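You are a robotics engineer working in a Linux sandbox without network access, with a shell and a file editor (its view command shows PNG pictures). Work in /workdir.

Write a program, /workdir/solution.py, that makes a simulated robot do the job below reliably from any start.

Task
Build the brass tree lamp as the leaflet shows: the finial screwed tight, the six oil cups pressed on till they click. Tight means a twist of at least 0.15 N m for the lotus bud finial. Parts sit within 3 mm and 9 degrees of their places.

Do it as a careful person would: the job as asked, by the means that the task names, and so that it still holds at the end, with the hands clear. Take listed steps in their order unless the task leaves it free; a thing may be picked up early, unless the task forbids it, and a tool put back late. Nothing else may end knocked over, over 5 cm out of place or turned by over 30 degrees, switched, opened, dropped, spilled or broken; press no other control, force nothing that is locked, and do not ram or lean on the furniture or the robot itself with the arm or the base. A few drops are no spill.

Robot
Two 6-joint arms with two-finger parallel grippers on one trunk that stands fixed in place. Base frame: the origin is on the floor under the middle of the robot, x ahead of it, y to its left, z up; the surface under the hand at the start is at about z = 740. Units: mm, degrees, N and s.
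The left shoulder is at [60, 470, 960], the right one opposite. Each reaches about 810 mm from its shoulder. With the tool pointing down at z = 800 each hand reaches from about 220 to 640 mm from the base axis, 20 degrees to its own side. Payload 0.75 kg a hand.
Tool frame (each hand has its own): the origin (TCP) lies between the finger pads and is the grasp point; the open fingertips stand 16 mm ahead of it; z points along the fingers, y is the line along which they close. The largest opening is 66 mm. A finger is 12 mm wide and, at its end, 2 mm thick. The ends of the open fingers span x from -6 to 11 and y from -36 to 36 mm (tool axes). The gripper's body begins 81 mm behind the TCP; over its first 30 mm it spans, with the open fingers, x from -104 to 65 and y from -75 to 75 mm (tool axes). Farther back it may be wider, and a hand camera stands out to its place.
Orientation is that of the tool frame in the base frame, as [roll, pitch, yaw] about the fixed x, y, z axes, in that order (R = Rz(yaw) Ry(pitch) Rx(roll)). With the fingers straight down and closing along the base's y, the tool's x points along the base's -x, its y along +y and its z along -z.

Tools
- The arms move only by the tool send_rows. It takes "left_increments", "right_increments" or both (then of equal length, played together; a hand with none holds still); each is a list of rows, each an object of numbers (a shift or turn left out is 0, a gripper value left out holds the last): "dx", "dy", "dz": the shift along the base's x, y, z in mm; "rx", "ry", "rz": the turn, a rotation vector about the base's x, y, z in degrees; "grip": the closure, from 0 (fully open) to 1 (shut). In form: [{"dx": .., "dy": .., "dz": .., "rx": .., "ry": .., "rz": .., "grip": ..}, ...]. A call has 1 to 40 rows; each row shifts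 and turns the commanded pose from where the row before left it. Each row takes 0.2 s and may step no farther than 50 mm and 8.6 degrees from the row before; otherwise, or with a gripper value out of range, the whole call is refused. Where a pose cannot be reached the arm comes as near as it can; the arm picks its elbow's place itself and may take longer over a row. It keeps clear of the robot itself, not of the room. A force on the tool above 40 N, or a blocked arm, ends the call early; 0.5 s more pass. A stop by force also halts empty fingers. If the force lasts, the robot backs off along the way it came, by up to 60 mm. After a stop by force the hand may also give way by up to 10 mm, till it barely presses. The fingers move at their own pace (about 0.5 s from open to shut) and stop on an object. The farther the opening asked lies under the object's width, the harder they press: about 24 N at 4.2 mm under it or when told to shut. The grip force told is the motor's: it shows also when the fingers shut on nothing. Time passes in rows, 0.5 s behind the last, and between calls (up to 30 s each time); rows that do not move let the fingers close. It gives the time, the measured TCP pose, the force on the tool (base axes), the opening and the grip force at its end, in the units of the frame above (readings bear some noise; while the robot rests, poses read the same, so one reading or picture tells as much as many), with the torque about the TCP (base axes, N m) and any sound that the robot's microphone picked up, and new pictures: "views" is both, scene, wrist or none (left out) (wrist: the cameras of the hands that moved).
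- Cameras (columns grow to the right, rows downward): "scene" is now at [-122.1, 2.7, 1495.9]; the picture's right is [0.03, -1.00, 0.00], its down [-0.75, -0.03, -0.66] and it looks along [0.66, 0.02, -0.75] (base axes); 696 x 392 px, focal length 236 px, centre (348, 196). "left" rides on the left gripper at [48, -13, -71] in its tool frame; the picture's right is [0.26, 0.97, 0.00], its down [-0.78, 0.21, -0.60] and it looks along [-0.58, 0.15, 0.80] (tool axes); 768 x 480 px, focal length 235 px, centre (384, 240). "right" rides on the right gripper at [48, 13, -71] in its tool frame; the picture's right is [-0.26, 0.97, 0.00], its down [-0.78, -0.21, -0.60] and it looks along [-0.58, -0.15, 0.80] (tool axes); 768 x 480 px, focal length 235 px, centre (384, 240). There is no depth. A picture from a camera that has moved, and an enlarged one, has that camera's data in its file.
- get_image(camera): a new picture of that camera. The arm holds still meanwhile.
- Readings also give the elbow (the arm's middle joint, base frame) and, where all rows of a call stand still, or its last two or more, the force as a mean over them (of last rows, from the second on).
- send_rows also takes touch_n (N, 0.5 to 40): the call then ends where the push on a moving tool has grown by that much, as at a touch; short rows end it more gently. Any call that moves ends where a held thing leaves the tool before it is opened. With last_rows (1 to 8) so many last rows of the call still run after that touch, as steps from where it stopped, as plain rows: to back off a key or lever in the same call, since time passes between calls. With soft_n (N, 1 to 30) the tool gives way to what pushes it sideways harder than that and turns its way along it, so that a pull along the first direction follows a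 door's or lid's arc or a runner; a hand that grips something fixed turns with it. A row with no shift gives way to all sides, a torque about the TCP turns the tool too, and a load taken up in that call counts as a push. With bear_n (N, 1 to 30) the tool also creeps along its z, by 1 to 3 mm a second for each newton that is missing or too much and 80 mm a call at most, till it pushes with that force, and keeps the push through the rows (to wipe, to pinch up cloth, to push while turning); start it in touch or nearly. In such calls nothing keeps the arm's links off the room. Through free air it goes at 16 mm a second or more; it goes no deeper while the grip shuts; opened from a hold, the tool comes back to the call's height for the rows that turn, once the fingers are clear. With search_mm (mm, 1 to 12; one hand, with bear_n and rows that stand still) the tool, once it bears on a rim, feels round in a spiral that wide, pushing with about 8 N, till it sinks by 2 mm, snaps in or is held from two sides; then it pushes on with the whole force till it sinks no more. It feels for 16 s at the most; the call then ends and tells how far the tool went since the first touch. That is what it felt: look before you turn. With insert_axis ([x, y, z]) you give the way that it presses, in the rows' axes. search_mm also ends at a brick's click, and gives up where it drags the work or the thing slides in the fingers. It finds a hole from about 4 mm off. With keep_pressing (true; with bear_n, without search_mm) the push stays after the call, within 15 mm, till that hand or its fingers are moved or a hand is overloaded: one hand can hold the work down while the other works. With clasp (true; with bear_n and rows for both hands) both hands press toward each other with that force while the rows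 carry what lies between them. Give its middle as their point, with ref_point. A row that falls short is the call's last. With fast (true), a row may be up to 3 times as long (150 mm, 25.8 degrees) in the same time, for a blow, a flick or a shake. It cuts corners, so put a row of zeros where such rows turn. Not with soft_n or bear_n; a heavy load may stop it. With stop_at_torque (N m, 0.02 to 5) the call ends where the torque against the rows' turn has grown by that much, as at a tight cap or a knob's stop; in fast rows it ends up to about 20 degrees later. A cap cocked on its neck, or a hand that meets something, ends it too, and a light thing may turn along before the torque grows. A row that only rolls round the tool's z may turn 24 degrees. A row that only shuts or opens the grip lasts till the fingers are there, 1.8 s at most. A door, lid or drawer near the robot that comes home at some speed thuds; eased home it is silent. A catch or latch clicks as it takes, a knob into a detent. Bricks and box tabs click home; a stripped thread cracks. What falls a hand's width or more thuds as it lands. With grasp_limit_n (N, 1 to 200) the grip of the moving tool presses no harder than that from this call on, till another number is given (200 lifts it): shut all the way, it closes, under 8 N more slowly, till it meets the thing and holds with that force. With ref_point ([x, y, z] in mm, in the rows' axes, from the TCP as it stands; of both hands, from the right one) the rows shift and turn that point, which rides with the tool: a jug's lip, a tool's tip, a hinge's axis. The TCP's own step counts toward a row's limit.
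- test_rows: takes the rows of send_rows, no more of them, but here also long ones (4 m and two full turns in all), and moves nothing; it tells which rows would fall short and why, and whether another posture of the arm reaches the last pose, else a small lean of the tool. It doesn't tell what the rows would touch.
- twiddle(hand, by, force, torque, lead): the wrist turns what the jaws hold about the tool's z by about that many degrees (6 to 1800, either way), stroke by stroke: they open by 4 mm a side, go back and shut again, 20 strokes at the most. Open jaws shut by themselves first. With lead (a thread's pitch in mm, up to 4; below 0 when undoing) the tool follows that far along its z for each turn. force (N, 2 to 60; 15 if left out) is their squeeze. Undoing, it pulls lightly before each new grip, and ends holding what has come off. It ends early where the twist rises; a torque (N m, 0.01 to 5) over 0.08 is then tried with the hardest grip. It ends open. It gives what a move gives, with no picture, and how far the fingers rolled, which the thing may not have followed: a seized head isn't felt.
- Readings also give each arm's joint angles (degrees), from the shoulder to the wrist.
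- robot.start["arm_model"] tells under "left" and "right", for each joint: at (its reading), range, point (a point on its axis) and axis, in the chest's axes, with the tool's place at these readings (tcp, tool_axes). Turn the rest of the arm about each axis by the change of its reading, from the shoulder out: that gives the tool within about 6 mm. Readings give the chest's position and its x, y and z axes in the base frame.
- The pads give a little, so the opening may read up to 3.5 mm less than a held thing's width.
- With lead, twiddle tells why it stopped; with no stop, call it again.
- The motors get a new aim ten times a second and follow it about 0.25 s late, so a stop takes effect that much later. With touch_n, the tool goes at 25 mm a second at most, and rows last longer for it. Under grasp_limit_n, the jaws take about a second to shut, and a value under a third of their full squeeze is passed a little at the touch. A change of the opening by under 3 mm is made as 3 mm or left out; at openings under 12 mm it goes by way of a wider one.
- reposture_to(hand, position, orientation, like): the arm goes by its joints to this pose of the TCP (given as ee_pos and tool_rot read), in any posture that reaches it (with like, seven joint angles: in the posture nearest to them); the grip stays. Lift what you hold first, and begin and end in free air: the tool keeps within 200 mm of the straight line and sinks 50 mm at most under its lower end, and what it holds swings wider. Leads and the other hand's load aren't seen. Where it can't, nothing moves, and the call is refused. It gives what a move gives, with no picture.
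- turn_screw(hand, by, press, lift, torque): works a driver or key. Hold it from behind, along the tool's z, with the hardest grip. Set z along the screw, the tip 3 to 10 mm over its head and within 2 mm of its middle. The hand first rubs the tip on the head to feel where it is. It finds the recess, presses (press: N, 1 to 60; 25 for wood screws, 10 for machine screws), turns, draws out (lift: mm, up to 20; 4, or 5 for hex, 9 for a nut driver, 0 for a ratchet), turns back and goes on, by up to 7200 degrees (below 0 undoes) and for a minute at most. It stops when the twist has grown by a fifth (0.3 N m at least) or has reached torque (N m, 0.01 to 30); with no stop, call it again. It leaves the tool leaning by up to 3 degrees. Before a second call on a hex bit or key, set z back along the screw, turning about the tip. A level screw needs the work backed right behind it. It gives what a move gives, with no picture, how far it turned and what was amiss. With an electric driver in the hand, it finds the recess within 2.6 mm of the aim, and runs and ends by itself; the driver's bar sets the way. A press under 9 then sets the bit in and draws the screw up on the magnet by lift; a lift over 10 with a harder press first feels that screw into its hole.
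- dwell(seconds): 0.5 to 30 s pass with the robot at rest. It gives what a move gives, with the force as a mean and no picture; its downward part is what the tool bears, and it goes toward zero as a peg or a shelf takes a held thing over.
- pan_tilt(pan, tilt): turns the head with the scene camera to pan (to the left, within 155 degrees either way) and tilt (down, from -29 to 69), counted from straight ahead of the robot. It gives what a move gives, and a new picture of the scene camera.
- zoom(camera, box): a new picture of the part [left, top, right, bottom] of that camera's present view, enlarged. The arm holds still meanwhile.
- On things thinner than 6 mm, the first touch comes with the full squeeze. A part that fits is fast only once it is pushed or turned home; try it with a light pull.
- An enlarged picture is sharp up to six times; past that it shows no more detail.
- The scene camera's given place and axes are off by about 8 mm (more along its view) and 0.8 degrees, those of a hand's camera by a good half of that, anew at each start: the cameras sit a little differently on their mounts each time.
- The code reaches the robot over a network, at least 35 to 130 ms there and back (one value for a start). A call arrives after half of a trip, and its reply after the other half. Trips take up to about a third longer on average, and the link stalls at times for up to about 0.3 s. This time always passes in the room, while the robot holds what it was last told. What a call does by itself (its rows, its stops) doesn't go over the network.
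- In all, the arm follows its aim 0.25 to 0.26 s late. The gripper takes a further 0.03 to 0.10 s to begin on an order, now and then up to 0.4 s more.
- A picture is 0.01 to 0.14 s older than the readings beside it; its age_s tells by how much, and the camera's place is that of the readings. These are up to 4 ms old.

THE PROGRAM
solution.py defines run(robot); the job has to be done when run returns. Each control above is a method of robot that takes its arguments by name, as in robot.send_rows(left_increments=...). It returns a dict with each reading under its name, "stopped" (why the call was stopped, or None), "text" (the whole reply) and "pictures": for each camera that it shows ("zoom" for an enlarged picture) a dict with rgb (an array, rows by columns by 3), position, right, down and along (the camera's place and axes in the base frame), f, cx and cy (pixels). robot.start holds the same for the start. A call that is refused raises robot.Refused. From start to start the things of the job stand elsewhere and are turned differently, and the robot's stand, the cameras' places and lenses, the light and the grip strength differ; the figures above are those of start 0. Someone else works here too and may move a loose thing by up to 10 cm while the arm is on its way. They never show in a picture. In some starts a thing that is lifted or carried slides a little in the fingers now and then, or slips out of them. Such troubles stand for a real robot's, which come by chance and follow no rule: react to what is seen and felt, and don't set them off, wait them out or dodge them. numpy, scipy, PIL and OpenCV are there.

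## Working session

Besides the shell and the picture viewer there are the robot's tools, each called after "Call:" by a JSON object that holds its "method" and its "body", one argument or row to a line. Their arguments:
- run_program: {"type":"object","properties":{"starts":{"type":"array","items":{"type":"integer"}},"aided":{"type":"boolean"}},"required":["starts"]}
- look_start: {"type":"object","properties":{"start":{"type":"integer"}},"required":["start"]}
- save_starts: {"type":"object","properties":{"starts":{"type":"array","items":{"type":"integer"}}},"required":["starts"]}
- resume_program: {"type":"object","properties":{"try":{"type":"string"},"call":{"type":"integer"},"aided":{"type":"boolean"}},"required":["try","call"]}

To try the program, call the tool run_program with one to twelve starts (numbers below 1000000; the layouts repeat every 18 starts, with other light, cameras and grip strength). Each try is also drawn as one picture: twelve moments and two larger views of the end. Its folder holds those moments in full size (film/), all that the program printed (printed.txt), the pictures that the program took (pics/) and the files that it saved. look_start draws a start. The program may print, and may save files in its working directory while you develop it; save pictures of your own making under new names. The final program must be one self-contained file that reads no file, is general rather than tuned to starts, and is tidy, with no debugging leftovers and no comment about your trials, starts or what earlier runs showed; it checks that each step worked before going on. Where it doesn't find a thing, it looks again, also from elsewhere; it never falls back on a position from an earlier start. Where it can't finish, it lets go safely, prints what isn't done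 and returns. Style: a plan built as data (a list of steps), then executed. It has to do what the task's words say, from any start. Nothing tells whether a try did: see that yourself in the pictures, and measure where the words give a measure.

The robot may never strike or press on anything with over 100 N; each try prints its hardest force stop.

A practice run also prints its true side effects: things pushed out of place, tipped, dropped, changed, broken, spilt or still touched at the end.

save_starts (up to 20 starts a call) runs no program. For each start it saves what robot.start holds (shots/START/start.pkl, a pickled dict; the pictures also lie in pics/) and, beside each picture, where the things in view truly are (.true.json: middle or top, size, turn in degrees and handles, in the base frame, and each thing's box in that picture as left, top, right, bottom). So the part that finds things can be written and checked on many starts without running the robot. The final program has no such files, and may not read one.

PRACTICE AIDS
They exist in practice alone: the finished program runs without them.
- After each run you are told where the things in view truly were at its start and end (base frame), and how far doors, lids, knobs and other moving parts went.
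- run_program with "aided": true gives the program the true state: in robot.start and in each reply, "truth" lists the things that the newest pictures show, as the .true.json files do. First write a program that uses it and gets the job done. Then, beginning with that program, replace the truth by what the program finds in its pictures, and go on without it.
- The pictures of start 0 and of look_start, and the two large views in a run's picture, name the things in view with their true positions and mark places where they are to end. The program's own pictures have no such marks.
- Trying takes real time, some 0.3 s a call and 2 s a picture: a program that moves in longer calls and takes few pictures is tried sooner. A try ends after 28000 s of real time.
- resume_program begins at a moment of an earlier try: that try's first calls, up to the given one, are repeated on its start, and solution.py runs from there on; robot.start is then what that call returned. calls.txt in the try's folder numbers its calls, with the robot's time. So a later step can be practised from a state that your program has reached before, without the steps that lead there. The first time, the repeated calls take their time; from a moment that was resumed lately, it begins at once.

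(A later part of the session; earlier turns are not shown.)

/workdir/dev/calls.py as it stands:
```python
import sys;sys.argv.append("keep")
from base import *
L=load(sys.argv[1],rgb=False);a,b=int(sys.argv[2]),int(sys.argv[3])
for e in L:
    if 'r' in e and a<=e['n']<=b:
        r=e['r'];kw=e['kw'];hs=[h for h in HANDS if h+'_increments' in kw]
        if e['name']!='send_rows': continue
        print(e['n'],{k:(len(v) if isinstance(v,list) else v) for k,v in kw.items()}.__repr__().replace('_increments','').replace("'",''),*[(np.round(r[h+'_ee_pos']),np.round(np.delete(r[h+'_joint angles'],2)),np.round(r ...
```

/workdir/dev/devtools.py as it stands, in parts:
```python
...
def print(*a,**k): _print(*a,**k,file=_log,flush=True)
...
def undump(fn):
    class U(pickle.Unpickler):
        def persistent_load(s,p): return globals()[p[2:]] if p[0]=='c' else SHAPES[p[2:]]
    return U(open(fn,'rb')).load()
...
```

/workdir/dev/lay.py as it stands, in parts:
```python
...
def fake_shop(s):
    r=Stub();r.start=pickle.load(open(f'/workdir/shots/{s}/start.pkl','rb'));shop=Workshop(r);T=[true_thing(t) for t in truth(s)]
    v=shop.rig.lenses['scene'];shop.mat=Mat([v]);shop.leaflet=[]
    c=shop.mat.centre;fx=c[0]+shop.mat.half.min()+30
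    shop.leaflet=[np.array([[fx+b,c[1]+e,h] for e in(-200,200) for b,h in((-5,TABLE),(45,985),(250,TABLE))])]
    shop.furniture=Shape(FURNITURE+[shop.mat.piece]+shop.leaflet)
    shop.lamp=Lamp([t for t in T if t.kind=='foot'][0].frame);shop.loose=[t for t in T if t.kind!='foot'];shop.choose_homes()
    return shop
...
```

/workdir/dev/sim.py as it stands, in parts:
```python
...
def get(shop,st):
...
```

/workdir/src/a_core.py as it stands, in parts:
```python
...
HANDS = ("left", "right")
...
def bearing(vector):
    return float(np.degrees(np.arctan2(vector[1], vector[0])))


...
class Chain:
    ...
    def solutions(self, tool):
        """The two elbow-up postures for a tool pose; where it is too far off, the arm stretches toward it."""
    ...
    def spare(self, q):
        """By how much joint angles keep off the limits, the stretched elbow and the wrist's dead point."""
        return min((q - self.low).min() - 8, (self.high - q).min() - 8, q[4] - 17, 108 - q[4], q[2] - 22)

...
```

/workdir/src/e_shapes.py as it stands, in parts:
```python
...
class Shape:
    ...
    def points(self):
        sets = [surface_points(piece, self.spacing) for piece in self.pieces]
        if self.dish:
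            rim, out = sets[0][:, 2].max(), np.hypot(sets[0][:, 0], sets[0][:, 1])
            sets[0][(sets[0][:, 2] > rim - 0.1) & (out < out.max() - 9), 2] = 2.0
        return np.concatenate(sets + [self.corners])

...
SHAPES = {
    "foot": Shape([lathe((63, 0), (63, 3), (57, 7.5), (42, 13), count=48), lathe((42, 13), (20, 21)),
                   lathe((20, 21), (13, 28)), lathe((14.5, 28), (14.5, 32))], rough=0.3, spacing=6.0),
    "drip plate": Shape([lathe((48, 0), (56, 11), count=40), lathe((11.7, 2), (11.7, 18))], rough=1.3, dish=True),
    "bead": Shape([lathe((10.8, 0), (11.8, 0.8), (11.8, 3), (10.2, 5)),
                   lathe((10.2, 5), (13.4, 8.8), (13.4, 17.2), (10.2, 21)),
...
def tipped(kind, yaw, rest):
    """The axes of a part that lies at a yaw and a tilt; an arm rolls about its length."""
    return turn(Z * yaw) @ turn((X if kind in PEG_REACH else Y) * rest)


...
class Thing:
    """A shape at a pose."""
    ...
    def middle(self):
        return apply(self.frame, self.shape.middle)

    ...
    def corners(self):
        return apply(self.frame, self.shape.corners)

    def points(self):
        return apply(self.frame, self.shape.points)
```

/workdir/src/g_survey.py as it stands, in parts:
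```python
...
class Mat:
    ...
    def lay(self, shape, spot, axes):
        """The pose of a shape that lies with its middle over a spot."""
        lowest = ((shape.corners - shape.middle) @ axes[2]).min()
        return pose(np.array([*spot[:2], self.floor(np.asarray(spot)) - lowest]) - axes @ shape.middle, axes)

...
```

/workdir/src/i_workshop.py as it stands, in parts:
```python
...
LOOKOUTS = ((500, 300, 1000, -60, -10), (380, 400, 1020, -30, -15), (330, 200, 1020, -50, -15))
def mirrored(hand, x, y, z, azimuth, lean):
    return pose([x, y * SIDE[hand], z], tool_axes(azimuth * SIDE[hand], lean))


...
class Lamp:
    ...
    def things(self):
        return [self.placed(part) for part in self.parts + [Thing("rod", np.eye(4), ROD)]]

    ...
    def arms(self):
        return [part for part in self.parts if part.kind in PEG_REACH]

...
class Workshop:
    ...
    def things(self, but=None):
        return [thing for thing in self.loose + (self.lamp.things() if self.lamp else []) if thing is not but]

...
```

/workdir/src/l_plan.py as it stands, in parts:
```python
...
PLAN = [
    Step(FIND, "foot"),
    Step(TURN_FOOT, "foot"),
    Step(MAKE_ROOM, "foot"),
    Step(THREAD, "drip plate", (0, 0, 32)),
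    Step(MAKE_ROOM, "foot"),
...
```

```bash
cd /workdir; cat src/a_core.py src/d_rig.py; cat dev/lay.py dev/base.py; tail -2 /tmp/s2.txt
```

```text
from collections import Counter, namedtuple
from contextlib import contextmanager
from functools import cached_property, lru_cache
from itertools import islice, product, starmap

import cv2
import numpy as np
from scipy.linalg import block_diag
from scipy.sparse.csgraph import dijkstra
from scipy.spatial import ConvexHull, KDTree
from scipy.spatial.transform import Rotation

HANDS = ("left", "right")
SIDE = {"left": 1, "right": -1}
X, Y, Z = np.eye(3)


class Trouble(Exception):
    """A step did not work out."""


# ---------------------------------------------------------------- poses
# A pose is a 4 x 4 matrix; lengths are in mm and angles in degrees.

def pose(position=(0, 0, 0), rotation=np.eye(3)):
    result = np.eye(4)
    result[:3, :3], result[:3, 3] = rotation, position
    return result


def inverse(frame):
    return pose(-frame[:3, :3].T @ frame[:3, 3], frame[:3, :3].T)


def apply(frame, points):
    return np.asarray(points, float) @ frame[:3, :3].T + frame[:3, 3]


def shifted(frame, by):
    return pose(frame[:3, 3] + by, frame[:3, :3])


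def turned(frame, rotation_vector, about):
    rotation = turn(rotation_vector)
    return pose(about + rotation @ (frame[:3, 3] - about), rotation @ frame[:3, :3])


def spun(frame, by):
    """A pose, turned about its own z."""
    return frame @ pose(rotation=turn(Z * by))


def turn(rotation_vector):
    return cv2.Rodrigues(np.radians(np.asarray(rotation_vector, float)))[0]


def turn_between(start, end):
    """The rotation vector, in base axes, that takes one pose's axes to the other's."""
    return Rotation.from_matrix(end[:3, :3] @ start[:3, :3].T).as_rotvec(degrees=True)


def length(vector):
    return float(np.linalg.norm(vector))


def unit(vectors):
    return vectors / np.maximum(np.linalg.norm(vectors, axis=-1, keepdims=True), 1e-12)


def angle(first, second):
    return float(np.degrees(np.arccos(np.clip(unit(first) @ unit(second), -1, 1))))


def bearing(vector):
    return float(np.degrees(np.arctan2(vector[1], vector[0])))


def heading(azimuth):
    return turn(Z * azimuth)[:, 0]


def wrap(degrees, period=360):
    return (degrees + period / 2) % period - period / 2


def between(start, end, count):
    """Poses on the straight way from start (left out) to end."""
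    shift, rotation = end[:3, 3] - start[:3, 3], turn_between(start, end)
    return [pose(start[:3, 3] + shift * part, turn(rotation * part) @ start[:3, :3])
            for part in np.arange(1, count + 1) / count]


def tool_axes(azimuth, lean):
    """Fingers that lean from straight down toward the azimuth, with the hand camera beneath."""
    return turn(Z * azimuth) @ turn(-Y * lean) @ np.diag([-1.0, 1.0, -1.0])


# ---------------------------------------------------------------- kinematics

UPPER_ARM, FOREARM, HAND = np.array([60.0, 0.0, 300.0]), 300.0, 199.75
WRIST_TO_TOOL = np.array([[0, 0, 1.0], [0, 1, 0], [-1, 0, 0]])


class Chain:
    """Kinematics of one arm; every joint counts about the +z, +y or +x of its link."""

    def __init__(self, hand, start):
        model = start["arm_model"][hand]
        self.shoulder = np.round(np.add(start["chest position"], model["point"][1]))
        self.signs = np.array([-1, 1, 1, -1, 1, -1.0]) if hand == "left" else np.ones(6)
        self.low, self.high = np.sort(np.delete(model["range"], 2, 0) * self.signs[:, None]).T

    def links(self, q):
        """Elbow point, wrist point and tool pose."""
        base = turn(Z * q[0])
        elbow = self.shoulder + base @ turn(Y * q[1]) @ UPPER_ARM
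        forearm = base @ turn(Y * (q[1] + q[2] - 90))
        wrist = elbow + forearm[:, 0] * FOREARM
        flange = forearm @ turn(X * q[3]) @ turn(Y * q[4]) @ turn(X * q[5])
        return elbow, wrist, pose(wrist + flange[:, 0] * HAND, flange @ WRIST_TO_TOOL)

    def forward(self, q):
        return self.links(q)[2]

    def solutions(self, tool):
        """The two elbow-up postures for a tool pose; where it is too far off, the arm stretches toward it."""
        flange = tool[:3, :3] @ WRIST_TO_TOOL.T
        wrist = tool[:3, 3] - flange[:, 0] * HAND - self.shoulder
        out, span, upper = np.hypot(*wrist[:2]), length(wrist), length(UPPER_ARM)
        cosine = (upper ** 2 + span ** 2 - FOREARM ** 2) / (2 * upper * span)
        rise = np.arctan2(wrist[2], out) + np.arccos(np.clip(cosine, -1, 0.9995))
        droop = -np.degrees(np.arctan2(wrist[2] - upper * np.sin(rise), out - upper * np.cos(rise)))
        shoulder = 90 - np.degrees(rise + np.arctan2(UPPER_ARM[0], UPPER_ARM[2]))
        arm = [bearing(wrist), shoulder, droop + 90 - shoulder]
        rest = (turn(Z * arm[0]) @ turn(Y * droop)).T @ flange
        roll, twist = bearing([-rest[2, 0], rest[1, 0]]), bearing([rest[0, 2], rest[0, 1]])
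        bend = angle(rest[:, 0], X)
        return [np.array(arm + [roll, bend, twist]),
                np.array(arm + [wrap(roll + 180), -bend, wrap(twist + 180)])]

    def nearest(self, tool, q):
        return min(self.solutions(tool), key=lambda other: np.abs(other - q).sum())

    def refined(self, q, tool):
        """Joint readings, with their rounding evened out by the reading of the tool's pose."""
        def miss(joints):
            here = self.forward(joints)
            return np.concatenate([(tool - here)[:3, 3] / 0.1, turn_between(here, tool) / 0.05])

        slopes = np.column_stack([miss(q) - miss(q + 0.01 * one) for one in np.eye(6)]) / 0.01
        return q + np.linalg.solve(slopes.T @ slopes + np.eye(6) / 0.05 ** 2, slopes.T @ miss(q))

    def spare(self, q):
        """By how much joint angles keep off the limits, the stretched elbow and the wrist's dead point."""
        return min((q - self.low).min() - 8, (self.high - q).min() - 8, q[4] - 17, 108 - q[4], q[2] - 22)

    def posture(self, tool, slack):
        q = self.solutions(tool)[0]
        return q if self.spare(q) > -slack else None


# ---------------------------------------------------------------- moving and looking

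ROW_KEYS = ("dx", "dy", "dz", "rx", "ry", "rz")
SAG = np.array([0.0, 0.15, 0.3, 0.7, 0.6, 0.0])  # degrees for each N m of weight on a joint
FRICTION = np.array([0.13, 0.25, 0.05, 0.06, 0.18, 0.15])  # degrees that a joint trails its command
FRICTION_BY_LOAD = np.array([0.0, 0.103, 0.095, 0.15, 0.2, 0.0])
LIFT_SPEED = ((8.5, 10.0), (7.0, 1.2))  # at these loads (N m) the shoulder lifts by so many degrees a row
OPEN, LINK_RADIUS = 66.0, 42.0
PAD = np.array([3.0, 0.0, 7.0])  # the middle between the finger pads, in the tool's frame


def along_path(path, marks):
    """Joint angles at fractional indices of a path."""
    return np.column_stack([np.interp(marks, np.arange(len(path)), joint) for joint in np.transpose(path)])


class Arm:
    """One arm's readings, and the commands that make up for its sag and friction."""

    def __init__(self, hand, start):
        self.hand, self.chain = hand, Chain(hand, start)
        self.read(start)
        self.command = self.q - self.sag_and_friction(self.q)[0]

    def read(self, reply):
        axes = Rotation.from_euler("xyz", reply[self.hand + "_tool_rot"], degrees=True).as_matrix()
        told = np.delete(reply[self.hand + "_joint angles"], 2) * self.chain.signs
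        self.q = self.chain.refined(told, pose(reply[self.hand + "_ee_pos"], axes))
        self.width = reply[self.hand + "_gripper_width"]

    def torques(self, q, push=0.0):
        """The load on each joint (N m), while the tool pushes down by so many newtons."""
        elbow, wrist, tool = self.chain.links(q)
        shoulder, across = self.chain.shoulder, heading(q[0] + 90)
        masses = ((1, 0.8, shoulder + 0.7 * (elbow - shoulder)), (2, 0.73, elbow + 0.62 * (wrist - elbow)),
                  (4, 0.97, apply(tool, [-15, 0, -117])), (5, -push / 9.81, apply(tool, PAD)))
        along = unit(wrist - elbow)
        joints = ((Z, shoulder), (across, shoulder), (across, elbow), (along, wrist),
                  (turn(along * q[3]) @ across, wrist), (tool[:3, 2], wrist))
        return np.array([sum(np.cross(place - point, -Z * mass * 0.00981) @ axis
                             for last, mass, place in masses if last >= joint)
                         for joint, (axis, point) in enumerate(joints)])

    def sag_and_friction(self, q, push=0.0):
        """How far the joints give under their load, and how far they trail their commands."""
        load = self.torques(q, push)
        return SAG * load, FRICTION + FRICTION_BY_LOAD * np.abs(load)

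    def commands(self, path, push):
        """Commands that bring the readings along a path of joint angles."""
        sag, band = self.sag_and_friction(self.q)
        here, play = self.q, np.clip(self.command - self.q + sag, -band, band)
        for q in path:
            sag, band = self.sag_and_friction(q, push)
            here, play = q, np.clip(play + (q - here) * 12, -band, band)
            yield q - sag + play

    def rows(self, commands):
        aims = [self.chain.forward(q) for q in [self.command] + commands]
        return [dict(zip(ROW_KEYS, np.concatenate([b[:3, 3] - a[:3, 3], turn_between(a, b)]).tolist()))
                for a, b in zip(aims, aims[1:])]

    def learn(self, before):
        """Of the miss that friction can't explain after a move in free air, a part is there to stay."""
        sag, band = self.sag_and_friction(self.q)
        lead = self.command - self.q + sag
        share = np.interp(np.abs(self.q - before).max(), [2, 15], [0.55, 0.9])
        self.command = self.command - share * (lead - np.clip(lead, -band, band))


class Rig:
    """The robot, with poses and pictures put right by the calibration."""

    def __init__(self, robot):
        self.robot, self.heard = robot, ""
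        self.arms = {hand: Arm(hand, robot.start) for hand in HANDS}
        self.calibration = Calibration({hand: arm.chain for hand, arm in self.arms.items()})
        self.gains = {camera: white_balance([picture["rgb"]])
                      for camera, picture in robot.start["pictures"].items()}
        self.lenses = {camera: self.view(camera, picture)
                       for camera, picture in robot.start["pictures"].items()}
        self.mounts = {hand: inverse(arm.chain.forward(arm.q)) @ self.lenses[hand].given
                       for hand, arm in self.arms.items()}

    def call(self, control, **arguments):
        try:
            reply = getattr(self.robot, control)(**arguments)
        except self.robot.Refused as refusal:
            raise Trouble(f"the robot refuses: {refusal}") from refusal
        self.heard += str(reply.get("heard", ""))
        if "left_ee_pos" in reply:
            for arm in self.arms.values():
                arm.read(reply)
        return reply

    def joints(self, hand):
        return self.arms[hand].q + self.calibration.joints[hand]

    def tool(self, hand):
        return self.arms[hand].chain.forward(self.joints(hand))

    def mount(self, hand):
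        """The hand camera's pose in the tool's frame."""
        return self.mounts[hand] @ nudge(self.calibration.mounts[hand])

    def view(self, camera, picture):
        q = self.arms[camera].q if camera in HANDS else None
        view = self.calibration.correct(View(camera, picture, self.gains[camera], q))
        view.robot = [body for hand in HANDS for body in self.bodies(hand)]
        return view

    def bodies(self, hand, q=None):
        """The gripper and the links of an arm, as they stand or at given joint angles."""
        arm = self.arms[hand]
        elbow, wrist, tool = arm.chain.links(self.joints(hand) if q is None else q)
        links = Shape([tube(arm.chain.shoulder, elbow, LINK_RADIUS), tube(elbow, wrist, LINK_RADIUS)], spacing=20.0)
        return [Thing("gripper", tool, gripper(hand, round(arm.width))), Thing("links", np.eye(4), links)]

    def look(self, camera):
        return self.view(camera, self.call("get_image", camera=camera)["pictures"][camera])

    def turn_head(self, pan, tilt):
        self.lenses["scene"] = self.view("scene", self.call("pan_tilt", pan=pan, tilt=tilt)["pictures"]["scene"])

    def lens(self, camera):
        """A view from where the camera is now, to aim with; its picture is an old one."""
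        lens = self.lenses[camera]
        lens.robot = [body for hand in HANDS for body in self.bodies(hand)]
        if camera in HANDS:
            lens.frame = self.tool(camera) @ self.mount(camera)
            return lens
        return self.calibration.correct(lens)

    def zoom(self, camera, points, margin):
        """An enlarged picture of these points and a margin round them; None where they are out of sight."""
        lens = self.lens(camera)
        depth, pixels = lens.depth(points).min(), lens.project(points)
        low, high = pixels.min(axis=0), pixels.max(axis=0)
        if depth < 20 or not lens.inside((low + high) / 2, 5):
            return None
        share = np.clip(((high - low + 2 * margin * lens.focal / depth) / lens.size).max(), 1 / 6, 0.99)
        corner = np.clip((low + high - share * lens.size) / 2, 0, (1 - share) * lens.size)
        box = np.concatenate([corner, corner + share * lens.size]).tolist()
        return self.view(camera, self.call("zoom", camera=camera, box=box)["pictures"]["zoom"])

    def play(self, paths, rest=1, touching=False, push=0.0, **options):
        """Takes the arms along paths of true joint angles, a row for each; returns the last reply."""
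        count, commands = max(map(len, paths.values())) + rest, {}
        before = {hand: self.arms[hand].q for hand in paths}
        for hand, path in paths.items():
            path = np.array(list(path) + [path[-1]] * (count - len(path))) - self.calibration.joints[hand]
            commands[hand] = np.array([self.arms[hand].command] + list(self.arms[hand].commands(path, push)))
        longest = np.max([[max(length([row[key] for key in ROW_KEYS[:3]]) / 45,
                               length([row[key] for key in ROW_KEYS[3:]]) / 7.8)
                           for row in self.arms[hand].rows(list(commands[hand][1:]))] for hand in paths], axis=0)
        marks = np.concatenate([row + np.arange(1, int(size) + 2) / (int(size) + 1) for row, size in enumerate(longest)])
        for first in range(0, len(marks), 40):
            batch = {hand: list(along_path(commands[hand], marks[first:first + 40])) for hand in paths}
            reply = self.call("send_rows", **options,
                              **{hand + "_increments": self.arms[hand].rows(batch[hand]) for hand in paths})
            for hand in paths:
                self.arms[hand].command = self.arms[hand].q if reply["stopped"] else batch[hand][-1]
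            if reply["stopped"]:
                return reply
        for hand in paths if rest and not touching and not push else ():
            self.arms[hand].learn(before[hand])
        return reply

    def sweep(self, hand, corners, pace=1.0):
        """Rows along straight lines in joint space, starting and ending gently."""
        corners = np.array([self.joints(hand)] + list(corners))
        fine = np.concatenate([np.linspace(a, b, 20, endpoint=False) for a, b in zip(corners, corners[1:])]
                              + [corners[-1:]])
        arm = self.arms[hand]
        tools = [arm.chain.forward(q) for q in fine]
        lifts = -np.diff(fine[:, 1]) / np.interp([arm.torques(q)[1] for q in fine[1:]], *LIFT_SPEED)
        rows = np.cumsum([1e-9] + [max(length(b[:3, 3] - a[:3, 3]) / 30, length(turn_between(a, b)) / 6.0, lift, 1e-9)
                                   for a, b, lift in zip(tools, tools[1:], lifts)]) / pace
        steps = np.ones(int(rows[-1]) + 2)
        steps[[0, -1]] = 0.5
        marks = np.cumsum(steps) / steps.sum() * rows[-1]
        return along_path(fine, np.interp(marks, rows, np.arange(len(fine))))

    def line(self, hand, goal, step=12.0):
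        """Rows along the straight line to a tool pose."""
        start, q, path = self.tool(hand), self.joints(hand), []
        count = max(length(goal[:3, 3] - start[:3, 3]) / step, length(turn_between(start, goal)) / 5)
        for tool in between(start, goal, int(count) + 1):
            q = self.arms[hand].chain.nearest(tool, q)
            path.append(q)
        return path

    def move(self, paths, **options):
        reply = self.play(paths, **options)
        if reply["stopped"]:
            raise Trouble(reply["stopped"])

    def slide(self, hand, goal, step=12.0, **options):
        """Goes straight to a tool pose; returns by how much the tool is off it."""
        self.move({hand: self.line(hand, goal, step)}, **options)
        if DEBUG: print('     slide',(self.tool(hand)-goal)[:3,3].round(1),turn_between(goal,self.tool(hand)).round(1),options,self.heard[-20:])
        return self.tool(hand)[:3, 3] - goal[:3, 3]

    def settle(self, hand, goal, within=1.0, tries=5):
        """Goes straight to a tool pose, and corrects until the readings are there."""
        for _ in range(tries):
            miss = self.slide(hand, goal, 8.0, rest=2)
            if length(miss * [1, 1, 0.5]) < within and length(turn_between(self.tool(hand), goal)) < 0.4 + within:
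                break

    def grip(self, hand, width, **options):
        """Opens or shuts the fingers to a width; returns the opening that they come to."""
        rows = [{"grip": float(np.clip(1 - width / OPEN, 0, 1))}, {"dx": 0.0}]
        if self.call("send_rows", **{hand + "_increments": rows}, **options)["stopped"]:
            self.arms[hand].command = self.arms[hand].q
        return self.arms[hand].width
from base import *
def true_thing(t):
    k=KIND[t['name']];sh=SHAPES[k]
    if k=='foot': return Thing(k,pose([*t['centre'][:2],749],turn(Z*t['yaw'])))
    if k in PEG_REACH: R=turn(Z*t['yaw'])
    elif t['tilt']>30: R=turn(Z*t['yaw'])@turn(Y*t['tilt'])
    elif t['tilt']>3: R=turn(X*t['tilt'])
    else: R=turn(Z*t['yaw'])
    return Thing(k,pose(t['centre']-R@sh.middle,R))
class Stub: pass
def fake_shop(s):
    r=Stub();r.start=pickle.load(open(f'/workdir/shots/{s}/start.pkl','rb'));shop=Workshop(r);T=[true_thing(t) for t in truth(s)]
    v=shop.rig.lenses['scene'];shop.mat=Mat([v]);shop.leaflet=[]
    c=shop.mat.centre;fx=c[0]+shop.mat.half.min()+30
    shop.leaflet=[np.array([[fx+b,c[1]+e,h] for e in(-200,200) for b,h in((-5,TABLE),(45,985),(250,TABLE))])]
    shop.furniture=Shape(FURNITURE+[shop.mat.piece]+shop.leaflet)
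    shop.lamp=Lamp([t for t in T if t.kind=='foot'][0].frame);shop.loose=[t for t in T if t.kind!='foot'];shop.choose_homes()
    return shop
STACK=[('drip plate',32,0),('bead',50,0),('long arm',76,0),('bead',92,0),('middle arm',118,90),('bead',134,0),('short arm',160,0),('bead',176,0),('top bowl',202,0),('finial',218,0)]
import sys,glob,pickle,json,time
sys.path.insert(0,'/workdir/dev')
for _f in sorted(glob.glob('/workdir/src/*.py')): exec(compile(open(_f).read(),_f,'exec'))
from proxy import load
np.set_printoptions(precision=2,suppress=True,linewidth=200)
import os
if os.path.exists("/workdir/m.png") and "keep" not in sys.argv: os.remove("/workdir/m.png")
def save(fn,im): cv2.imwrite('/workdir/'+fn,np.ascontiguousarray(np.clip(im[...,::-1] if im.ndim==3 else im,0,255).astype('u1')))
def rd(r,h): return pose(r[h+'_ee_pos'],Rotation.from_euler('xyz',r[h+'_tool_rot'],degrees=True).as_matrix())
def truth(start):
    T={}
    for c in ['scene','left','right']:
        for t in json.load(open(f'/workdir/shots/{start%18}/pics/000_{c}.true.json'))['things']: T[(t['name'],tuple(t['centre']))]=t
    return list(T.values())
def views_of(L):
    ch={h:Chain(h,L[0]['r']) for h in HANDS};V=[];last=None;gains={c:white_balance([p['rgb']]) for c,p in L[0]['r']['pictures'].items()}
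    for e in L:
        if 'r' not in e: continue
        if 'left_ee_pos' in e['r']: last=e['r']
        for c,p in e['r']['pictures'].items():
            cam=e['kw']['camera'] if c=='zoom' else c
            q=None if cam=='scene' else ch[cam].nearest(rd(last,cam),np.delete(last[cam+'_joint angles'],2)*ch[cam].signs)
            v=View(cam,p,gains[cam],q);v.zoom=c=='zoom';v.n=e['n'];v.file=p['file'];v.reading=last;V.append(v)
    return ch,V
def grid(ims,cols):
    h=max(i.shape[0] for i in ims);w=max(i.shape[1] for i in ims);o=np.zeros((h*((len(ims)+cols-1)//cols),w*cols,3),'u1')
    for k,i in enumerate(ims):
        i=np.dstack([i]*3) if i.ndim==2 else i
        o[k//cols*h:k//cols*h+i.shape[0],k%cols*w:k%cols*w+i.shape[1]]=np.clip(i,0,255)
    return o
def snaps(run,pat='*'):
    out={}
    for f in sorted(glob.glob(f'/workdir/runs/{run}/v_{pat}.pkl')):
        v=View.__new__(View);v.__dict__=pickle.load(open(f,'rb'));v.rgb=v.rgb.astype('f4');out[f.split('/v_')[1][:-4]]=v
    return out
from scipy.optimize import least_squares
KIND={'tree lamp foot':'foot','brass drip plate':'drip plate','brass spacer bead':'bead','long cross arm':'long arm','middle cross arm':'middle arm','short cross arm':'short arm','brass top bowl':'top bowl','lotus bud finial':'finial','brass oil cup':'cup'}
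def draw(v,things,size=None,crop=None,colour=(255,0,255)):
    im=np.clip((v.rgb/255)**.8*255,0,255).astype('u1');k=2;im=cv2.resize(im,None,fx=k,fy=k)
    for t in things:
        m=fill(np.zeros(im.shape[:2],'u1'),(p*k for _,p in hulls(t,v)));cv2.drawContours(im,cv2.findContours(m,cv2.RETR_LIST,cv2.CHAIN_APPROX_NONE)[0],-1,colour if t.kind not in('gripper','links') else (0,255,255),1)
    if crop is not None:
        c=v.project(crop[0])*k;r=crop[1]*v.focal/v.depth(crop[0])*k;M=np.array([[1,0,-c[0]+r],[0,1,-c[1]+r]])*size/(2*r)
        return cv2.warpAffine(im,M,(size,size),flags=cv2.INTER_AREA)
    return im if size is None else cv2.resize(im,size,interpolation=cv2.INTER_AREA)
class Replay:
    """a Rig fed from a log"""
    def __init__(s,run):
        s.L=load(run);s.start=s.L[0]['r'];s.rig=Rig(s);f=f'/workdir/runs/{run}/cal.pkl'
        s.rig.calibration.joints,s.rig.calibration.mounts=pickle.load(open(f if os.path.exists(f) else f'/workdir/runs/007_{run[4:]}/cal.pkl','rb'));s.V=[]
        for e in s.L[1:]:
            if 'r' not in e: continue
            if 'left_ee_pos' in e['r']: [a.read(e['r']) for a in s.rig.arms.values()]
            for c,p in e['r']['pictures'].items():
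                v=s.rig.view(e['kw']['camera'] if c=='zoom' else c,p);v.n=e['n'];v.zoom=c=='zoom';v.tools={h:s.rig.tool(h) for h in HANDS};s.V.append(v)
def loadsnaps(run,n0,n1=None):
    d=glob.glob(f'/workdir/runs/{run}*')[0];out=[];st=load(run,rgb=False)[0]['r'];ch={h:Chain(h,st) for h in HANDS}
    for f in sorted(glob.glob(d+'/v_*.pkl'),key=lambda f:int(f.split('/v_')[1].split('_')[0])):
        n=int(f.split('/v_')[1].split('_')[0])
        if n0<=n<=(n1 or n0):
            v=View.__new__(View);v.__dict__=pickle.load(open(f,'rb'));v.n=n;v.robot=[]
            for h in HANDS:
                e,w,t=ch[h].links(v.qs[h]);v.robot+=[Thing('gripper',t,gripper(h,round(v.widths[h]))),Thing('links',np.eye(4),Shape([tube(ch[h].shoulder,e,42),tube(e,w,42)]))]
            v.things=[Thing(k,f) for k,f in v.things];out.append(v)
    return out
def undump(run,i):
    class U(pickle.Unpickler):
        def persistent_load(s,p): return globals()[p[2:]] if p[0]=='c' else SHAPES[p[2:]]
    return U(open(glob.glob(f'/workdir/runs/{run}*/shop{i}.pkl')[0],'rb')).load()
15 69s turn-22 dr:r60 be:r60 lo:r45 be:l40 mi:l40 be:l40 sh:l20(10)>r40 be:l60 to:r35 fi:r80 T:l11(3,4,z849,l50) cu:r60 cu:r10>l60 cu:r20 cu:r40 cu:r0>l30
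16 131s turn0 dr:r60 be:l50 lo:l45 be:l40 mi:l30 be:l20 sh:l20 be:l10 to:r20 fi:r90 T:l14(2,4,z849,l35) cu:r60 cu:r0>l50 cu:r20 cu:r40 cu:r40>l60
```

```bash
cd /workdir; cat src/e_shapes.py; cat dev/exp7.py; cat dev/devtools.py; cat build.py
```

```text
# ---------------------------------------------------------------- shapes
# Every shape is a set of convex pieces. A part's z runs up the lamp's axis from its underside.

def ring(radius, height, count):
    angles = np.arange(count) * 2 * np.pi / count
    return np.column_stack([radius * np.cos(angles), radius * np.sin(angles), np.full(count, height)])


def lathe(*profile, count=24):
    return np.concatenate([ring(radius, height, count) for radius, height in profile])


def block(xs, ys, zs):
    return np.array([[x, y, z] for x in xs for y in ys for z in zs], float)


def tube(start, end, radius):
    along = unit(np.subtract(end, start))
    across = unit(np.cross(along, X if abs(along[0]) < 0.1 else Y))
    circle = ring(radius, 0, 10)[:, :2] @ np.array([across, np.cross(along, across)])
    return np.concatenate([circle + start, circle + end])


def surface_points(piece, spacing):
    """Points all over a convex piece, about that far apart."""
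    points = []
    for a, b, c in piece[ConvexHull(piece).simplices]:
        count = int(2 * max(length(b - a), length(c - a), length(c - b)) / spacing) + 1
        i, j = np.nonzero(np.add.outer(np.arange(count + 1), np.arange(count + 1)) <= count)
        points.append(a + np.outer(i, b - a) / count + np.outer(j, c - a) / count)
    points = np.concatenate([piece] + points)
    return points[np.unique(np.floor(points / spacing + 0.5), axis=0, return_index=True)[1]]


class Shape:
    def __init__(self, pieces, rests=(0,), rough=0.0, dish=False, spacing=4.0):
        """rests: the tilts at which it can lie (see tipped); rough: how far lobes and facets stray from it;
        dish: the first piece is open at the top; spacing: of the points on its surface."""
        self.pieces, self.rests, self.rough, self.dish, self.spacing = pieces, rests, rough, dish, spacing
        self.corners = np.concatenate(pieces)
        self.low, self.high = self.corners.min(axis=0), self.corners.max(axis=0)
        self.height = self.high[2]
        self.middle = Z * self.height / 2
        self.radius = np.linalg.norm(self.corners - self.middle, axis=1).max()

    @cached_property
    def points(self):
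        sets = [surface_points(piece, self.spacing) for piece in self.pieces]
        if self.dish:
            rim, out = sets[0][:, 2].max(), np.hypot(sets[0][:, 0], sets[0][:, 1])
            sets[0][(sets[0][:, 2] > rim - 0.1) & (out < out.max() - 9), 2] = 2.0
        return np.concatenate(sets + [self.corners])

    @cached_property
    def planes(self):
        sets = [np.unique(ConvexHull(piece).equations.round(4), axis=0) for piece in self.pieces]
        return np.concatenate(sets), np.cumsum([0] + [len(planes) for planes in sets[:-1]])

    def distances(self, points):
        """How far each point is from each piece; a little too small beside edges, negative inside."""
        planes, starts = self.planes
        return np.maximum.reduceat(points @ planes[:, :3].T + planes[:, 3], starts, axis=1)


ARM_END = (((4.5, 8.5), (10, 13.3), (10, 16)), ((3.3, 16), (3.3, 23.5), (2.2, 25)))  # a dish and its peg


def cross_arm(reach):
    pieces = [block((-12, 12), (-12, 12), (0, 16))]
    stretch = (reach - 12) / 43.5
    bends = [(12, 10.8), (12 + 9 * stretch, 11.2), (12 + 26 * stretch, 4.1), (reach - 8 * stretch, 3.9),
             (reach, 9)]
    for side in (1, -1):
        pieces += [tube((side * x0, 0, z0), (side * x1, 0, z1), 3.3)
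                   for (x0, z0), (x1, z1) in zip(bends, bends[1:])]
        pieces += [lathe(*profile, count=16) + X * side * reach for profile in ARM_END]
    return Shape(pieces, (0, 90, -90, 137, -137))


PEG_REACH = {"long arm": 103.5, "middle arm": 79.5, "short arm": 55.5}
SHAPES = {
    "foot": Shape([lathe((63, 0), (63, 3), (57, 7.5), (42, 13), count=48), lathe((42, 13), (20, 21)),
                   lathe((20, 21), (13, 28)), lathe((14.5, 28), (14.5, 32))], rough=0.3, spacing=6.0),
    "drip plate": Shape([lathe((48, 0), (56, 11), count=40), lathe((11.7, 2), (11.7, 18))], rough=1.3, dish=True),
    "bead": Shape([lathe((10.8, 0), (11.8, 0.8), (11.8, 3), (10.2, 5)),
                   lathe((10.2, 5), (13.4, 8.8), (13.4, 17.2), (10.2, 21)),
                   lathe((10.2, 21), (11.8, 23), (11.8, 25.2), (10.8, 26))], (0, 90)),
    "top bowl": Shape([np.concatenate([lathe((25.5, 0)), lathe((33.8 + 2.3 * np.cos(np.arange(40) * np.pi / 4), 12),
                                                               count=40)]), lathe((11.2, 2), (11.2, 16))],
                      rough=0.4, dish=True),
    "finial": Shape([lathe((11.2, 0), (11.2, 3), (8, 5.3)),
                     lathe((8, 5.3), (13.2, 13), (13.2, 25), (2.8, 39)),
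                     lathe((2.8, 39), (0.8, 46))], (0, 90, 120), rough=0.2),
    "cup": Shape([lathe((11, 0), (11, 1.7), (7.5, 5)), lathe((7.5, 5), (7.5, 9)),
                  lathe((7.5, 9), (15.8, 14.3), (17.8, 17.5), (18.7, 21.5), (18.7, 27.2))],
                 (0, 70, 180), rough=0.2),
    "peg": Shape([lathe(*profile) - Z * 16 for profile in ARM_END]),
    **{kind: cross_arm(reach) for kind, reach in PEG_REACH.items()}}
ROD_HALF, ROD_SHOULDER, STUD_RADIUS, ROD_TOP = 4.5, 211.0, 2.9, 230.0
ROD = Shape([block((-ROD_HALF, ROD_HALF), (-ROD_HALF, ROD_HALF), (32, ROD_SHOULDER)),
             lathe((STUD_RADIUS, ROD_SHOULDER), (STUD_RADIUS, ROD_TOP), count=12)])
FINGER_SECTIONS = (  # z, x from and to, inner and outer face beyond half the opening
    (16, -1, 9, 0, 2.5), (-30, -19, 17, 4.5, 24), (-50, -28, 27, 6.5, 30), (-74, -22, 22, 7, 30))


def tipped(kind, yaw, rest):
    """The axes of a part that lies at a yaw and a tilt; an arm rolls about its length."""
    return turn(Z * yaw) @ turn((X if kind in PEG_REACH else Y) * rest)


@lru_cache(maxsize=None)
def gripper(hand, width):
    """The fingers (the first four pieces), rail, motor, camera mounts and wrist, in the tool's frame."""
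    pieces = []
    for side in (1, -1):
        sections = [block((x0, x1), (side * (width / 2 + inner), side * (width / 2 + outer)), (z,))
                    for z, x0, x1, inner, outer in FINGER_SECTIONS]
        pieces += [np.concatenate(sections[:2]), np.concatenate(sections[1:])]
    outline = [(-40, -113), (-60, -110), (-100, -93), (-111, -97), (-119, -119), (-78, -140), (-40, -135)]
    cube = [(42, -83), (56, -69), (66, -82), (49, -95)]
    return Shape(pieces + [
        np.concatenate([block((-18, 22), (-76, 76), (-72,)), block((-30, 30), (-76, 76), (-96, -104))]),
        block((-41, 22), (-30, 30), (-85, -205)),
        np.array([[x, y, z] for x, z in outline for y in (-25, 25)], float),
        np.array([[x, -SIDE[hand] * y, z] for x, z in cube + [(20, -84), (20, -91)] for y in (2, 25)], float)],
                 spacing=14.0)


class Thing:
    """A shape at a pose."""

    def __init__(self, kind, frame, shape=None):
        self.kind, self.frame, self.shape = kind, frame, shape or SHAPES[kind]

    @property
    def middle(self):
        return apply(self.frame, self.shape.middle)

    @property
    def tilt(self):
        return angle(self.frame[:3, 2], Z)

    @property
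    def side_rest(self):
        """The tilt at which it lies on its side, or 0 if it can't."""
        return (*self.shape.rests, 0)[1]

    @property
    def grasp(self):
        """What it is taken by: an arm that has rolled over offers only the ends of its hub."""
        return "hub" if self.kind in PEG_REACH and self.tilt > 45 else self.kind

    def corners(self):
        return apply(self.frame, self.shape.corners)

    def points(self):
        return apply(self.frame, self.shape.points)
TRUTH=0
if not TRUTH: tell=fin=cupt=lambda *a,**k: print('   note',k.get('extra') or (a[2] if len(a)>2 and not isinstance(a[2],str) else ''))
def run(robot):
    rs=open('/workdir/dev/resume.txt').read().split()
    if rs:
        shop=undump(f'/workdir/runs/{rs[0]}/shop{rs[1]}.pkl');shop.rig.robot=Proxy(robot);first=int(rs[-1]);shop.rig.robot._n=shop.n;shop.mishap=False
    else:
        shop=Workshop(Proxy(robot));first=0
    for i,step in list(enumerate(PLAN))[first:]:
        shop.n=shop.rig.robot._n;dump(shop,f'shop{i}');print('STEP',i,step,'call',shop.rig.robot._n,'cpu',round(time.process_time()))
        if i==1: print('  stock',shop.missing(),[(t.kind,t.middle.round(),round(t.tilt)) for t in shop.loose])
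        try: ok=carry_out(shop,step)
        except Exception: traceback.print_exc(file=_log);_print('CRASH',i);return
        if not ok: print('GAVE UP');_print('GAVE UP',i,step);recover(shop);return
    shop.n=shop.rig.robot._n;dump(shop,f'shop{i+1}');print('END call',shop.rig.robot._n,'cpu',round(time.process_time()));_print('END')
import sys,os,pickle,time,json,traceback
sys.path.insert(0,'/workdir/dev')
from proxy import Proxy
np.set_printoptions(precision=2,suppress=True,linewidth=200)
START=int(os.getcwd().split('start')[-1].split('_')[0])
_log=open('log.txt','w');_print=print
def print(*a,**k): _print(*a,**k,file=_log,flush=True)
def cached_rig(robot):
    rig=Rig(Proxy(robot));rig.calibration.joints,rig.calibration.mounts=pickle.load(open(f'/workdir/runs/007_start{START}/cal.pkl','rb'));return rig
def snap(rig,name,view,**kw):
    if view is not None: pickle.dump(dict({k:x for k,x in view.__dict__.items() if k not in('robot','brass')},qs={h:rig.joints(h) for h in HANDS},tools={h:rig.tool(h) for h in HANDS},widths={h:rig.arms[h].width for h in HANDS},**kw),open(f'v_{name}.pkl','wb'))
    else: print('no view',name)
    return view
def go(rig,pace=1,**goals):
    r=rig.play({h:rig.sweep(h,[rig.arms[h].chain.solutions(t)[0] for t in (T if isinstance(T,list) else [T])],pace) for h,T in goals.items()})
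    if r['stopped']: print('STOPPED',r['stopped'])
    return r
def P(x,y,z,az,lean,roll=0): return pose([x,y,z],tool_axes(az,lean)@turn(Z*roll))
def true_things():
    T={}
    for c in ['scene','left','right']:
        for t in json.load(open(f'/workdir/shots/{START%18}/pics/000_{c}.true.json'))['things']: T[(t['name'],tuple(t['centre']))]=t
    return list(T.values())
def tell(rig,*names):
    r=rig.call('get_image',camera='scene');T=r.get('truth') or []
    if isinstance(T,dict): T=T.get('things') or T.get('scene') or T
    out=[t for t in T if any(n in t['name'] for n in names)]
    print('  truth',[(t['name'][-9:],t['centre'],t['yaw'],t['tilt']) for t in out if 'foot' in t['name'] or t['centre'][2]>770]);return out
def brief(r): return {k:v for k,v in r.items() if k not in('pictures','text','truth') and not any(s in k for s in('joint','elbow','chest','head','ee_pos','tool_rot','time_s')) and v is not None}
def qs(rig,h,T): return rig.arms[h].chain.solutions(T)[0].round()
def where(rig,name,near):
    T=[t for t in rig.call('get_image',camera='scene')['truth'] if name in t['name']];return min(T,key=lambda t:length(np.subtract(t['centre'],near)))
DEBUG=1
def dump(shop,name='shop'):
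    r=shop.rig.robot;shop.rig.robot=None
    class Pk(pickle.Pickler):
        def persistent_id(s,o):
            if isinstance(o,type) and o.__module__==Shape.__module__: return 'c:'+o.__name__
            if isinstance(o,Shape):
                for k,v in SHAPES.items():
                    if v is o: return 's:'+k
    with open(name+'.pkl','wb') as f: Pk(f).dump(shop)
    shop.rig.robot=r
def undump(fn):
    class U(pickle.Unpickler):
        def persistent_load(s,p): return globals()[p[2:]] if p[0]=='c' else SHAPES[p[2:]]
    return U(open(fn,'rb')).load()
def resume(robot):
    rs=open('/workdir/dev/resume.txt').read().split()
    shop=undump(f'/workdir/runs/{rs[0]}/shop{rs[1]}.pkl');shop.rig.robot=Proxy(robot);shop.rig.robot._n=shop.n
    for a in shop.rig.arms.values(): a.command=a.q-a.sag_and_friction(a.q)[0]
    return shop
def save_shop(shop,name): shop.n=shop.rig.robot._n;dump(shop,f'shop{name}');print('SAVED',name,'call',shop.n,'cpu',round(time.process_time()))
def fin(rig,name='finial',extra=''):
    r=rig.call('get_image',camera='scene');T=r.get('truth') or []
    print('  truth',[{k:v for k,v in t.items() if k not in('size','box','name','foot_top_z')} for t in T if (name in t['name'] and t['centre'][2]>800) or 'foot' in t['name']],extra)
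def cupt(rig,near,extra):
    T=rig.call('get_image',camera='scene').get('truth') or []
    c=[t for t in T if 'cup' in t['name'] and length(np.subtract(t['centre'],near))<50];f=[t for t in T if 'foot' in t['name']]
    print('  T',[(t['centre'],t['tilt']) for t in c+f],extra)
import sys,glob,re
src=''.join(open(f).read() for f in sorted(glob.glob('/workdir/src/*.py')))
if len(sys.argv)>1:
    src+='\n'+open('/workdir/dev/devtools.py').read()+'\n'+open('/workdir/dev/'+sys.argv[1]+'.py').read()
else:
    src=''.join(l for l in src.splitlines(True) if 'DEBUG' not in l)
open('/workdir/solution.py','w').write(src)
```

```bash
cd /workdir/dev; export OMP_NUM_THREADS=1; cat > t64.py <<'E'
from sim import *
shop=fake_shop(0)
for n in LOOKOUTS:
  for h in HANDS:
    ch=shop.rig.arms[h].chain;q=ch.solutions(mirrored(h,*n))[0];print(n,h,q.round(),round(ch.spare(q),1))
shop=undump('037_start46',9)
print([(t.kind,t.middle.round(),round(t.tilt)) for t in shop.loose])
rng=np.random.default_rng(1)
st=PLAN[10]
import copy
for trial in range(8):
  shop=undump('037_start46',9)
  arm=[t for t in shop.loose if t.kind=='short arm'][0];shop.loose.remove(arm)
  roll=(137,-137,90,-90)[trial%4]
  while True:
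    spot=np.array([*(arm.middle[:2]+rng.normal(0,40,2)),0]);t=Thing('short arm',shop.mat.lay(SHAPES['short arm'],spot,tipped('short arm',rng.uniform(0,360),roll)))
    d=KDTree(np.concatenate([o.points() for o in shop.things()])[:,:2]).query(t.corners()[:,:2])[0].min()
    if d>3: break
  shop.loose.append(t);t0=time.time()
  print(roll,t.middle.round(),round(bearing(t.frame[:3,0])),round(d),get(shop,st),round(time.time()-t0),flush=True)
E
python3 t64.py; tail -1 /tmp/s2.txt
```

```text
(500, 300, 1000, -60, -10) left [-24.  29.  60.   6.  99.  37.] 9.1
(500, 300, 1000, -60, -10) right [ 24.  29.  60.  -6.  99. -37.] 9.1
(380, 400, 1020, -30, -15) left [-15.   4.  94.   4.  96.  15.] 11.6
(380, 400, 1020, -30, -15) right [ 15.   4.  94.  -4.  96. -15.] 11.6
(330, 200, 1020, -50, -15) left [-46.  15.  80.   1. 101.   4.] 7.3
(330, 200, 1020, -50, -15) right [ 46.  15.  80.  -1. 101.  -4.] 7.3
[('top bowl', array([ 639., -408.,  755.]), 4), ('cup', array([ 482., -399.,  764.]), 3), ('short arm', array([562., 237., 761.]), 0), ('cup', array([ 347., -383.,  766.]), 6), ('cup', array([ 407., -397.,  762.]), 0), ('cup', array([ 437., -233.,  763.]), 0), ('cup', array([ 472., -165.,  763.]), 0), ('cup', array([ 366., -308.,  763.]), 0), ('finial', array([ 473., -448.,  754.]), 86), ('bead', array([513., 354., 762.]), 1)]
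137 [575. 270. 760.] 52 71 sh:l140>l60>r40 3
-137 [509. 273. 760.] 152 46 sh:l100>l60>r40 3
90 [540. 260. 761.] -162 81 sh:l50>r30 2
-90 [573. 238. 761.] -166 102 sh:l100>l60>r40 3
137 [532. 231. 760.] 109 47 sh:l140>l60>r40 3
-137 [586. 239. 760.] 145 65 sh:l130>l60>r40 3
90 [530. 227. 761.] -90 49 sh:l50>r30 2
-90 [551. 289. 761.] -7 35 sh:l60(9)>r40 2
16 131s turn0 dr:r60 be:l50 lo:l45 be:l40 mi:l30 be:l20 sh:l20 be:l10 to:r20 fi:r90 T:l14(2,4,z849,l35) cu:r60 cu:r0>l50 cu:r20 cu:r40 cu:r40>l60
```

```bash
cd /workdir; grep -n "^Trouble\|^While\|^GAVE\|^END\|^CRASH\|^STEP 9\|^STEP 10\|closely short\|rival" runs/037_start46/log.txt | head -50; python3 dev/calls.py 037_start46 395 440 | cut -c1-150; cat dev/proxy.py; cat dev/t41.py
```

```text
297:STEP 9 put the short arm on the rod at (0, 0, 160) call 348 cpu 81
301:   closely short arm ['left', 'right', 'scene'] [561.5 236.2 763. ] [-0.1 -0.9  1.8] 0.2 0.71 [454.] 2949
303:   closely short arm ['left', 'right', 'scene'] [561.4 236.2 762.7] [-0.1 -0.  -0.2] 0.2 0.67 [423.] 2807
319:   closely short arm ['right'] [367.7 143.  762.6] [-2.8 -1.   1.1] 1.9 0.58 [126.] 863
321:   closely short arm ['right'] [368.7 144.  761.4] [ 1.   1.1 -1.1] 1.5 0.61 [141.] 1515
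327:Trouble (put the short arm on the rod at (0, 0, 160)): stopped in row 6 (right hand): the held thing left the tool; the commanded pose is now the measured one
352:   closely short arm ['left', 'right', 'scene'] [323.5 161.1 756.1] [-3.1  1.   3.9] 31.2 0.27 [502.] 774
353:Trouble (put the short arm on the rod at (0, 0, 160)): the short arm is not where it was
373:Trouble (put the short arm on the rod at (0, 0, 160)): no short arm can be brought to its place
390:Trouble (put the short arm on the rod at (0, 0, 160)): no short arm can be brought to its place
407:Trouble (put the short arm on the rod at (0, 0, 160)): no short arm can be brought to its place
424:Trouble (put the short arm on the rod at (0, 0, 160)): no short arm can be brought to its place
440:GAVE UP
395 {right: 3} (array([371., 134., 772.]), array([63., 58., 60., -2., 22., 10.]), array([-0.,  1.,  0.]), 41.5)  
396 {right: 3} (array([372., 137., 767.]), array([63., 60., 58., -2., 22., 10.]), array([-3., -6.,  2.]), 41.5)  
397 {right: 2} (array([372., 137., 767.]), array([63., 60., 58., -2., 23.,  9.]), array([-4., -5.,  2.]), 23.3)  
398 {right: 4} (array([371., 137., 780.]), array([63., 58., 58., -1., 24.,  9.]), array([ 3.,  4., -4.]), 23.3)  
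399 {right: 6} (array([364., 122., 828.]), array([63., 49., 66., -2., 25., 10.]), array([ 0., -2.,  0.]), 0.0)  stopped in row 6 (right hand): the hel
400 {right: 25} (array([ 348., -272., 1062.]), array([ 21., -20., 118.,  30.,  56., -47.]), array([3., 3., 1.]), 0.0)  
401 {right: 2} (array([ 346., -273., 1062.]), array([ 21., -21., 119.,  29.,  56., -47.]), array([ 2.,  2., -0.]), 65.7)  
411 {right: 3} (array([ 341., -278., 1043.]), array([ 21., -21., 122.,  28.,  54., -48.]), array([ 1., -0.,  2.]), 65.7)  
412 {left: 19} (array([323., 180., 811.]), array([ 35.,  18., 128.,  62.,  28.,  20.]), array([1., 0., 2.]), 66.0)  
413 {left: 2} (array([322., 180., 810.]), array([ 35.,  18., 128.,  62.,  28.,  21.]), array([-0.,  1.,  2.]), 42.0)  
414 {left: 3} (array([318., 183., 808.]), array([ 36.,  18., 128.,  58.,  28.,  26.]), array([ 1.,  0., -1.]), 42.0)  
415 {left: 4} (array([320., 181., 813.]), array([ 36.,  17., 127.,  57.,  29.,  26.]), array([ 0., -0., -2.]), 42.0)  
416 {left: 3} (array([322., 180., 815.]), array([ 36.,  17., 127.,  56.,  29.,  27.]), array([-1.,  0., -2.]), 42.0)  
420 {left: 19} (array([ 363.,  204., 1042.]), array([ 33., -10., 111.,  22.,  50., -42.]), array([ 1., -0., -3.]), 42.0)  
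421 {left: 2} (array([ 363.,  204., 1044.]), array([ 33., -10., 111.,  22.,  50., -42.]), array([ 1., -1., -0.]), 66.0)  
import pickle, time, cv2, os, numpy as np
class Proxy:
    """records every call and its pictures (own/NNN_cam.png)"""
    def __init__(s,robot):
        s._r=robot;s.start=robot.start;s.Refused=robot.Refused;s._f=open('log.pkl','wb');s._n=0;os.makedirs('own',exist_ok=True);s._rec('start',{},robot.start,0)
    def _rec(s,name,kw,r,dt):
        r=dict(r);pics=r.get('pictures') or {};r['pictures']={}
        for c,p in pics.items():
            fn='own/%04d_%s.png'%(s._n,c);cv2.imwrite(fn,np.ascontiguousarray(p['rgb'][...,::-1]),[cv2.IMWRITE_PNG_COMPRESSION,1]);r['pictures'][c]=dict(p,rgb=fn)
        pickle.dump(dict(n=s._n,name=name,kw=kw,r=r,dt=dt),s._f);s._f.flush()
    def note(s,name,**kw): pickle.dump(dict(n=s._n,name=name,note=kw),s._f);s._f.flush()
    def __getattr__(s,name):
        fn=getattr(s._r,name)
        def call(**kw):
            t=time.time();r=fn(**kw);s._n+=1;s._rec(name,kw,r,time.time()-t);return r
        return call
def load(run,rgb=True):
    import glob
    d=sorted(glob.glob(f'/workdir/runs/{run}')+glob.glob(f'/workdir/runs/{run}_*'))[0];L=[]
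    with open(d+'/log.pkl','rb') as f:
        while True:
            try: L.append(pickle.load(f))
            except (EOFError,pickle.UnpicklingError): break
    nums=iter(sorted({f[:3] for f in os.listdir(d+'/pics')})) if os.path.isdir(d+'/pics') else None
    for e in L:
        pics=e.get('r',{}).get('pictures',{})
        if pics and not os.path.isdir(d+'/own'): k=next(nums)
        for p in pics.values():
            p['file']=d+'/'+p['rgb'] if p['rgb'].startswith('own') else d+'/pics/'+k+p['rgb'][3:]
            if rgb: p['rgb']=cv2.imread(p['file'])[...,::-1].copy()
    return L
from lay import *
import base
def setup_views(run):
    L=[e for e in load(run,rgb=False) if 'r' in e][:30];shop=undump(run,1);rig=shop.rig;tiles=[];views=[]
    for e in L[1:]:
        if 'left_ee_pos' in e['r']: [a.read(e['r']) for a in rig.arms.values()]
        for c,p in e['r']['pictures'].items():
            p['rgb']=cv2.imread(p['file'])[...,::-1].copy()
            if c=='zoom' and len(tiles)<6: tiles.append(rig.view('scene',p))
            elif c in HANDS: views.append(rig.view(c,p))
    return shop,tiles,views
def compare(found,start):
    T=[true_thing(t) for t in truth(start) if 'foot' not in t['name']];out=[];off=[]
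    for t in T:
        f=min(found,key=lambda f:length(f.middle-t.middle))
        if length(f.middle-t.middle)>16 or f.kind!=t.kind or abs(f.tilt-t.tilt)%170>25 or (abs(f.tilt-t.tilt)>150 and t.kind!='bead'): out.append(f'{t.kind}{t.middle.round()}/{t.tilt:.0f} as {f.kind}{f.middle.round()}/{f.tilt:.0f}')
        else: off.append(f.middle-t.middle)
    return len(found),np.mean(off,0).round(1),np.std(off,0).round(1),out
if __name__=='__main__':
  for run in sys.argv[1:]:
    if run=='v': base.DEBUG=2;continue
    shop,tiles,views=setup_views(run);shop.loose=[];t0=time.time()
    found=survey(tiles,views,shop.things(),STOCK,shop.mat,shop.blind())
    print(run,'%.0fs'%(time.time()-t0),*compare(found,int(run.split('start')[1])),flush=True)
```

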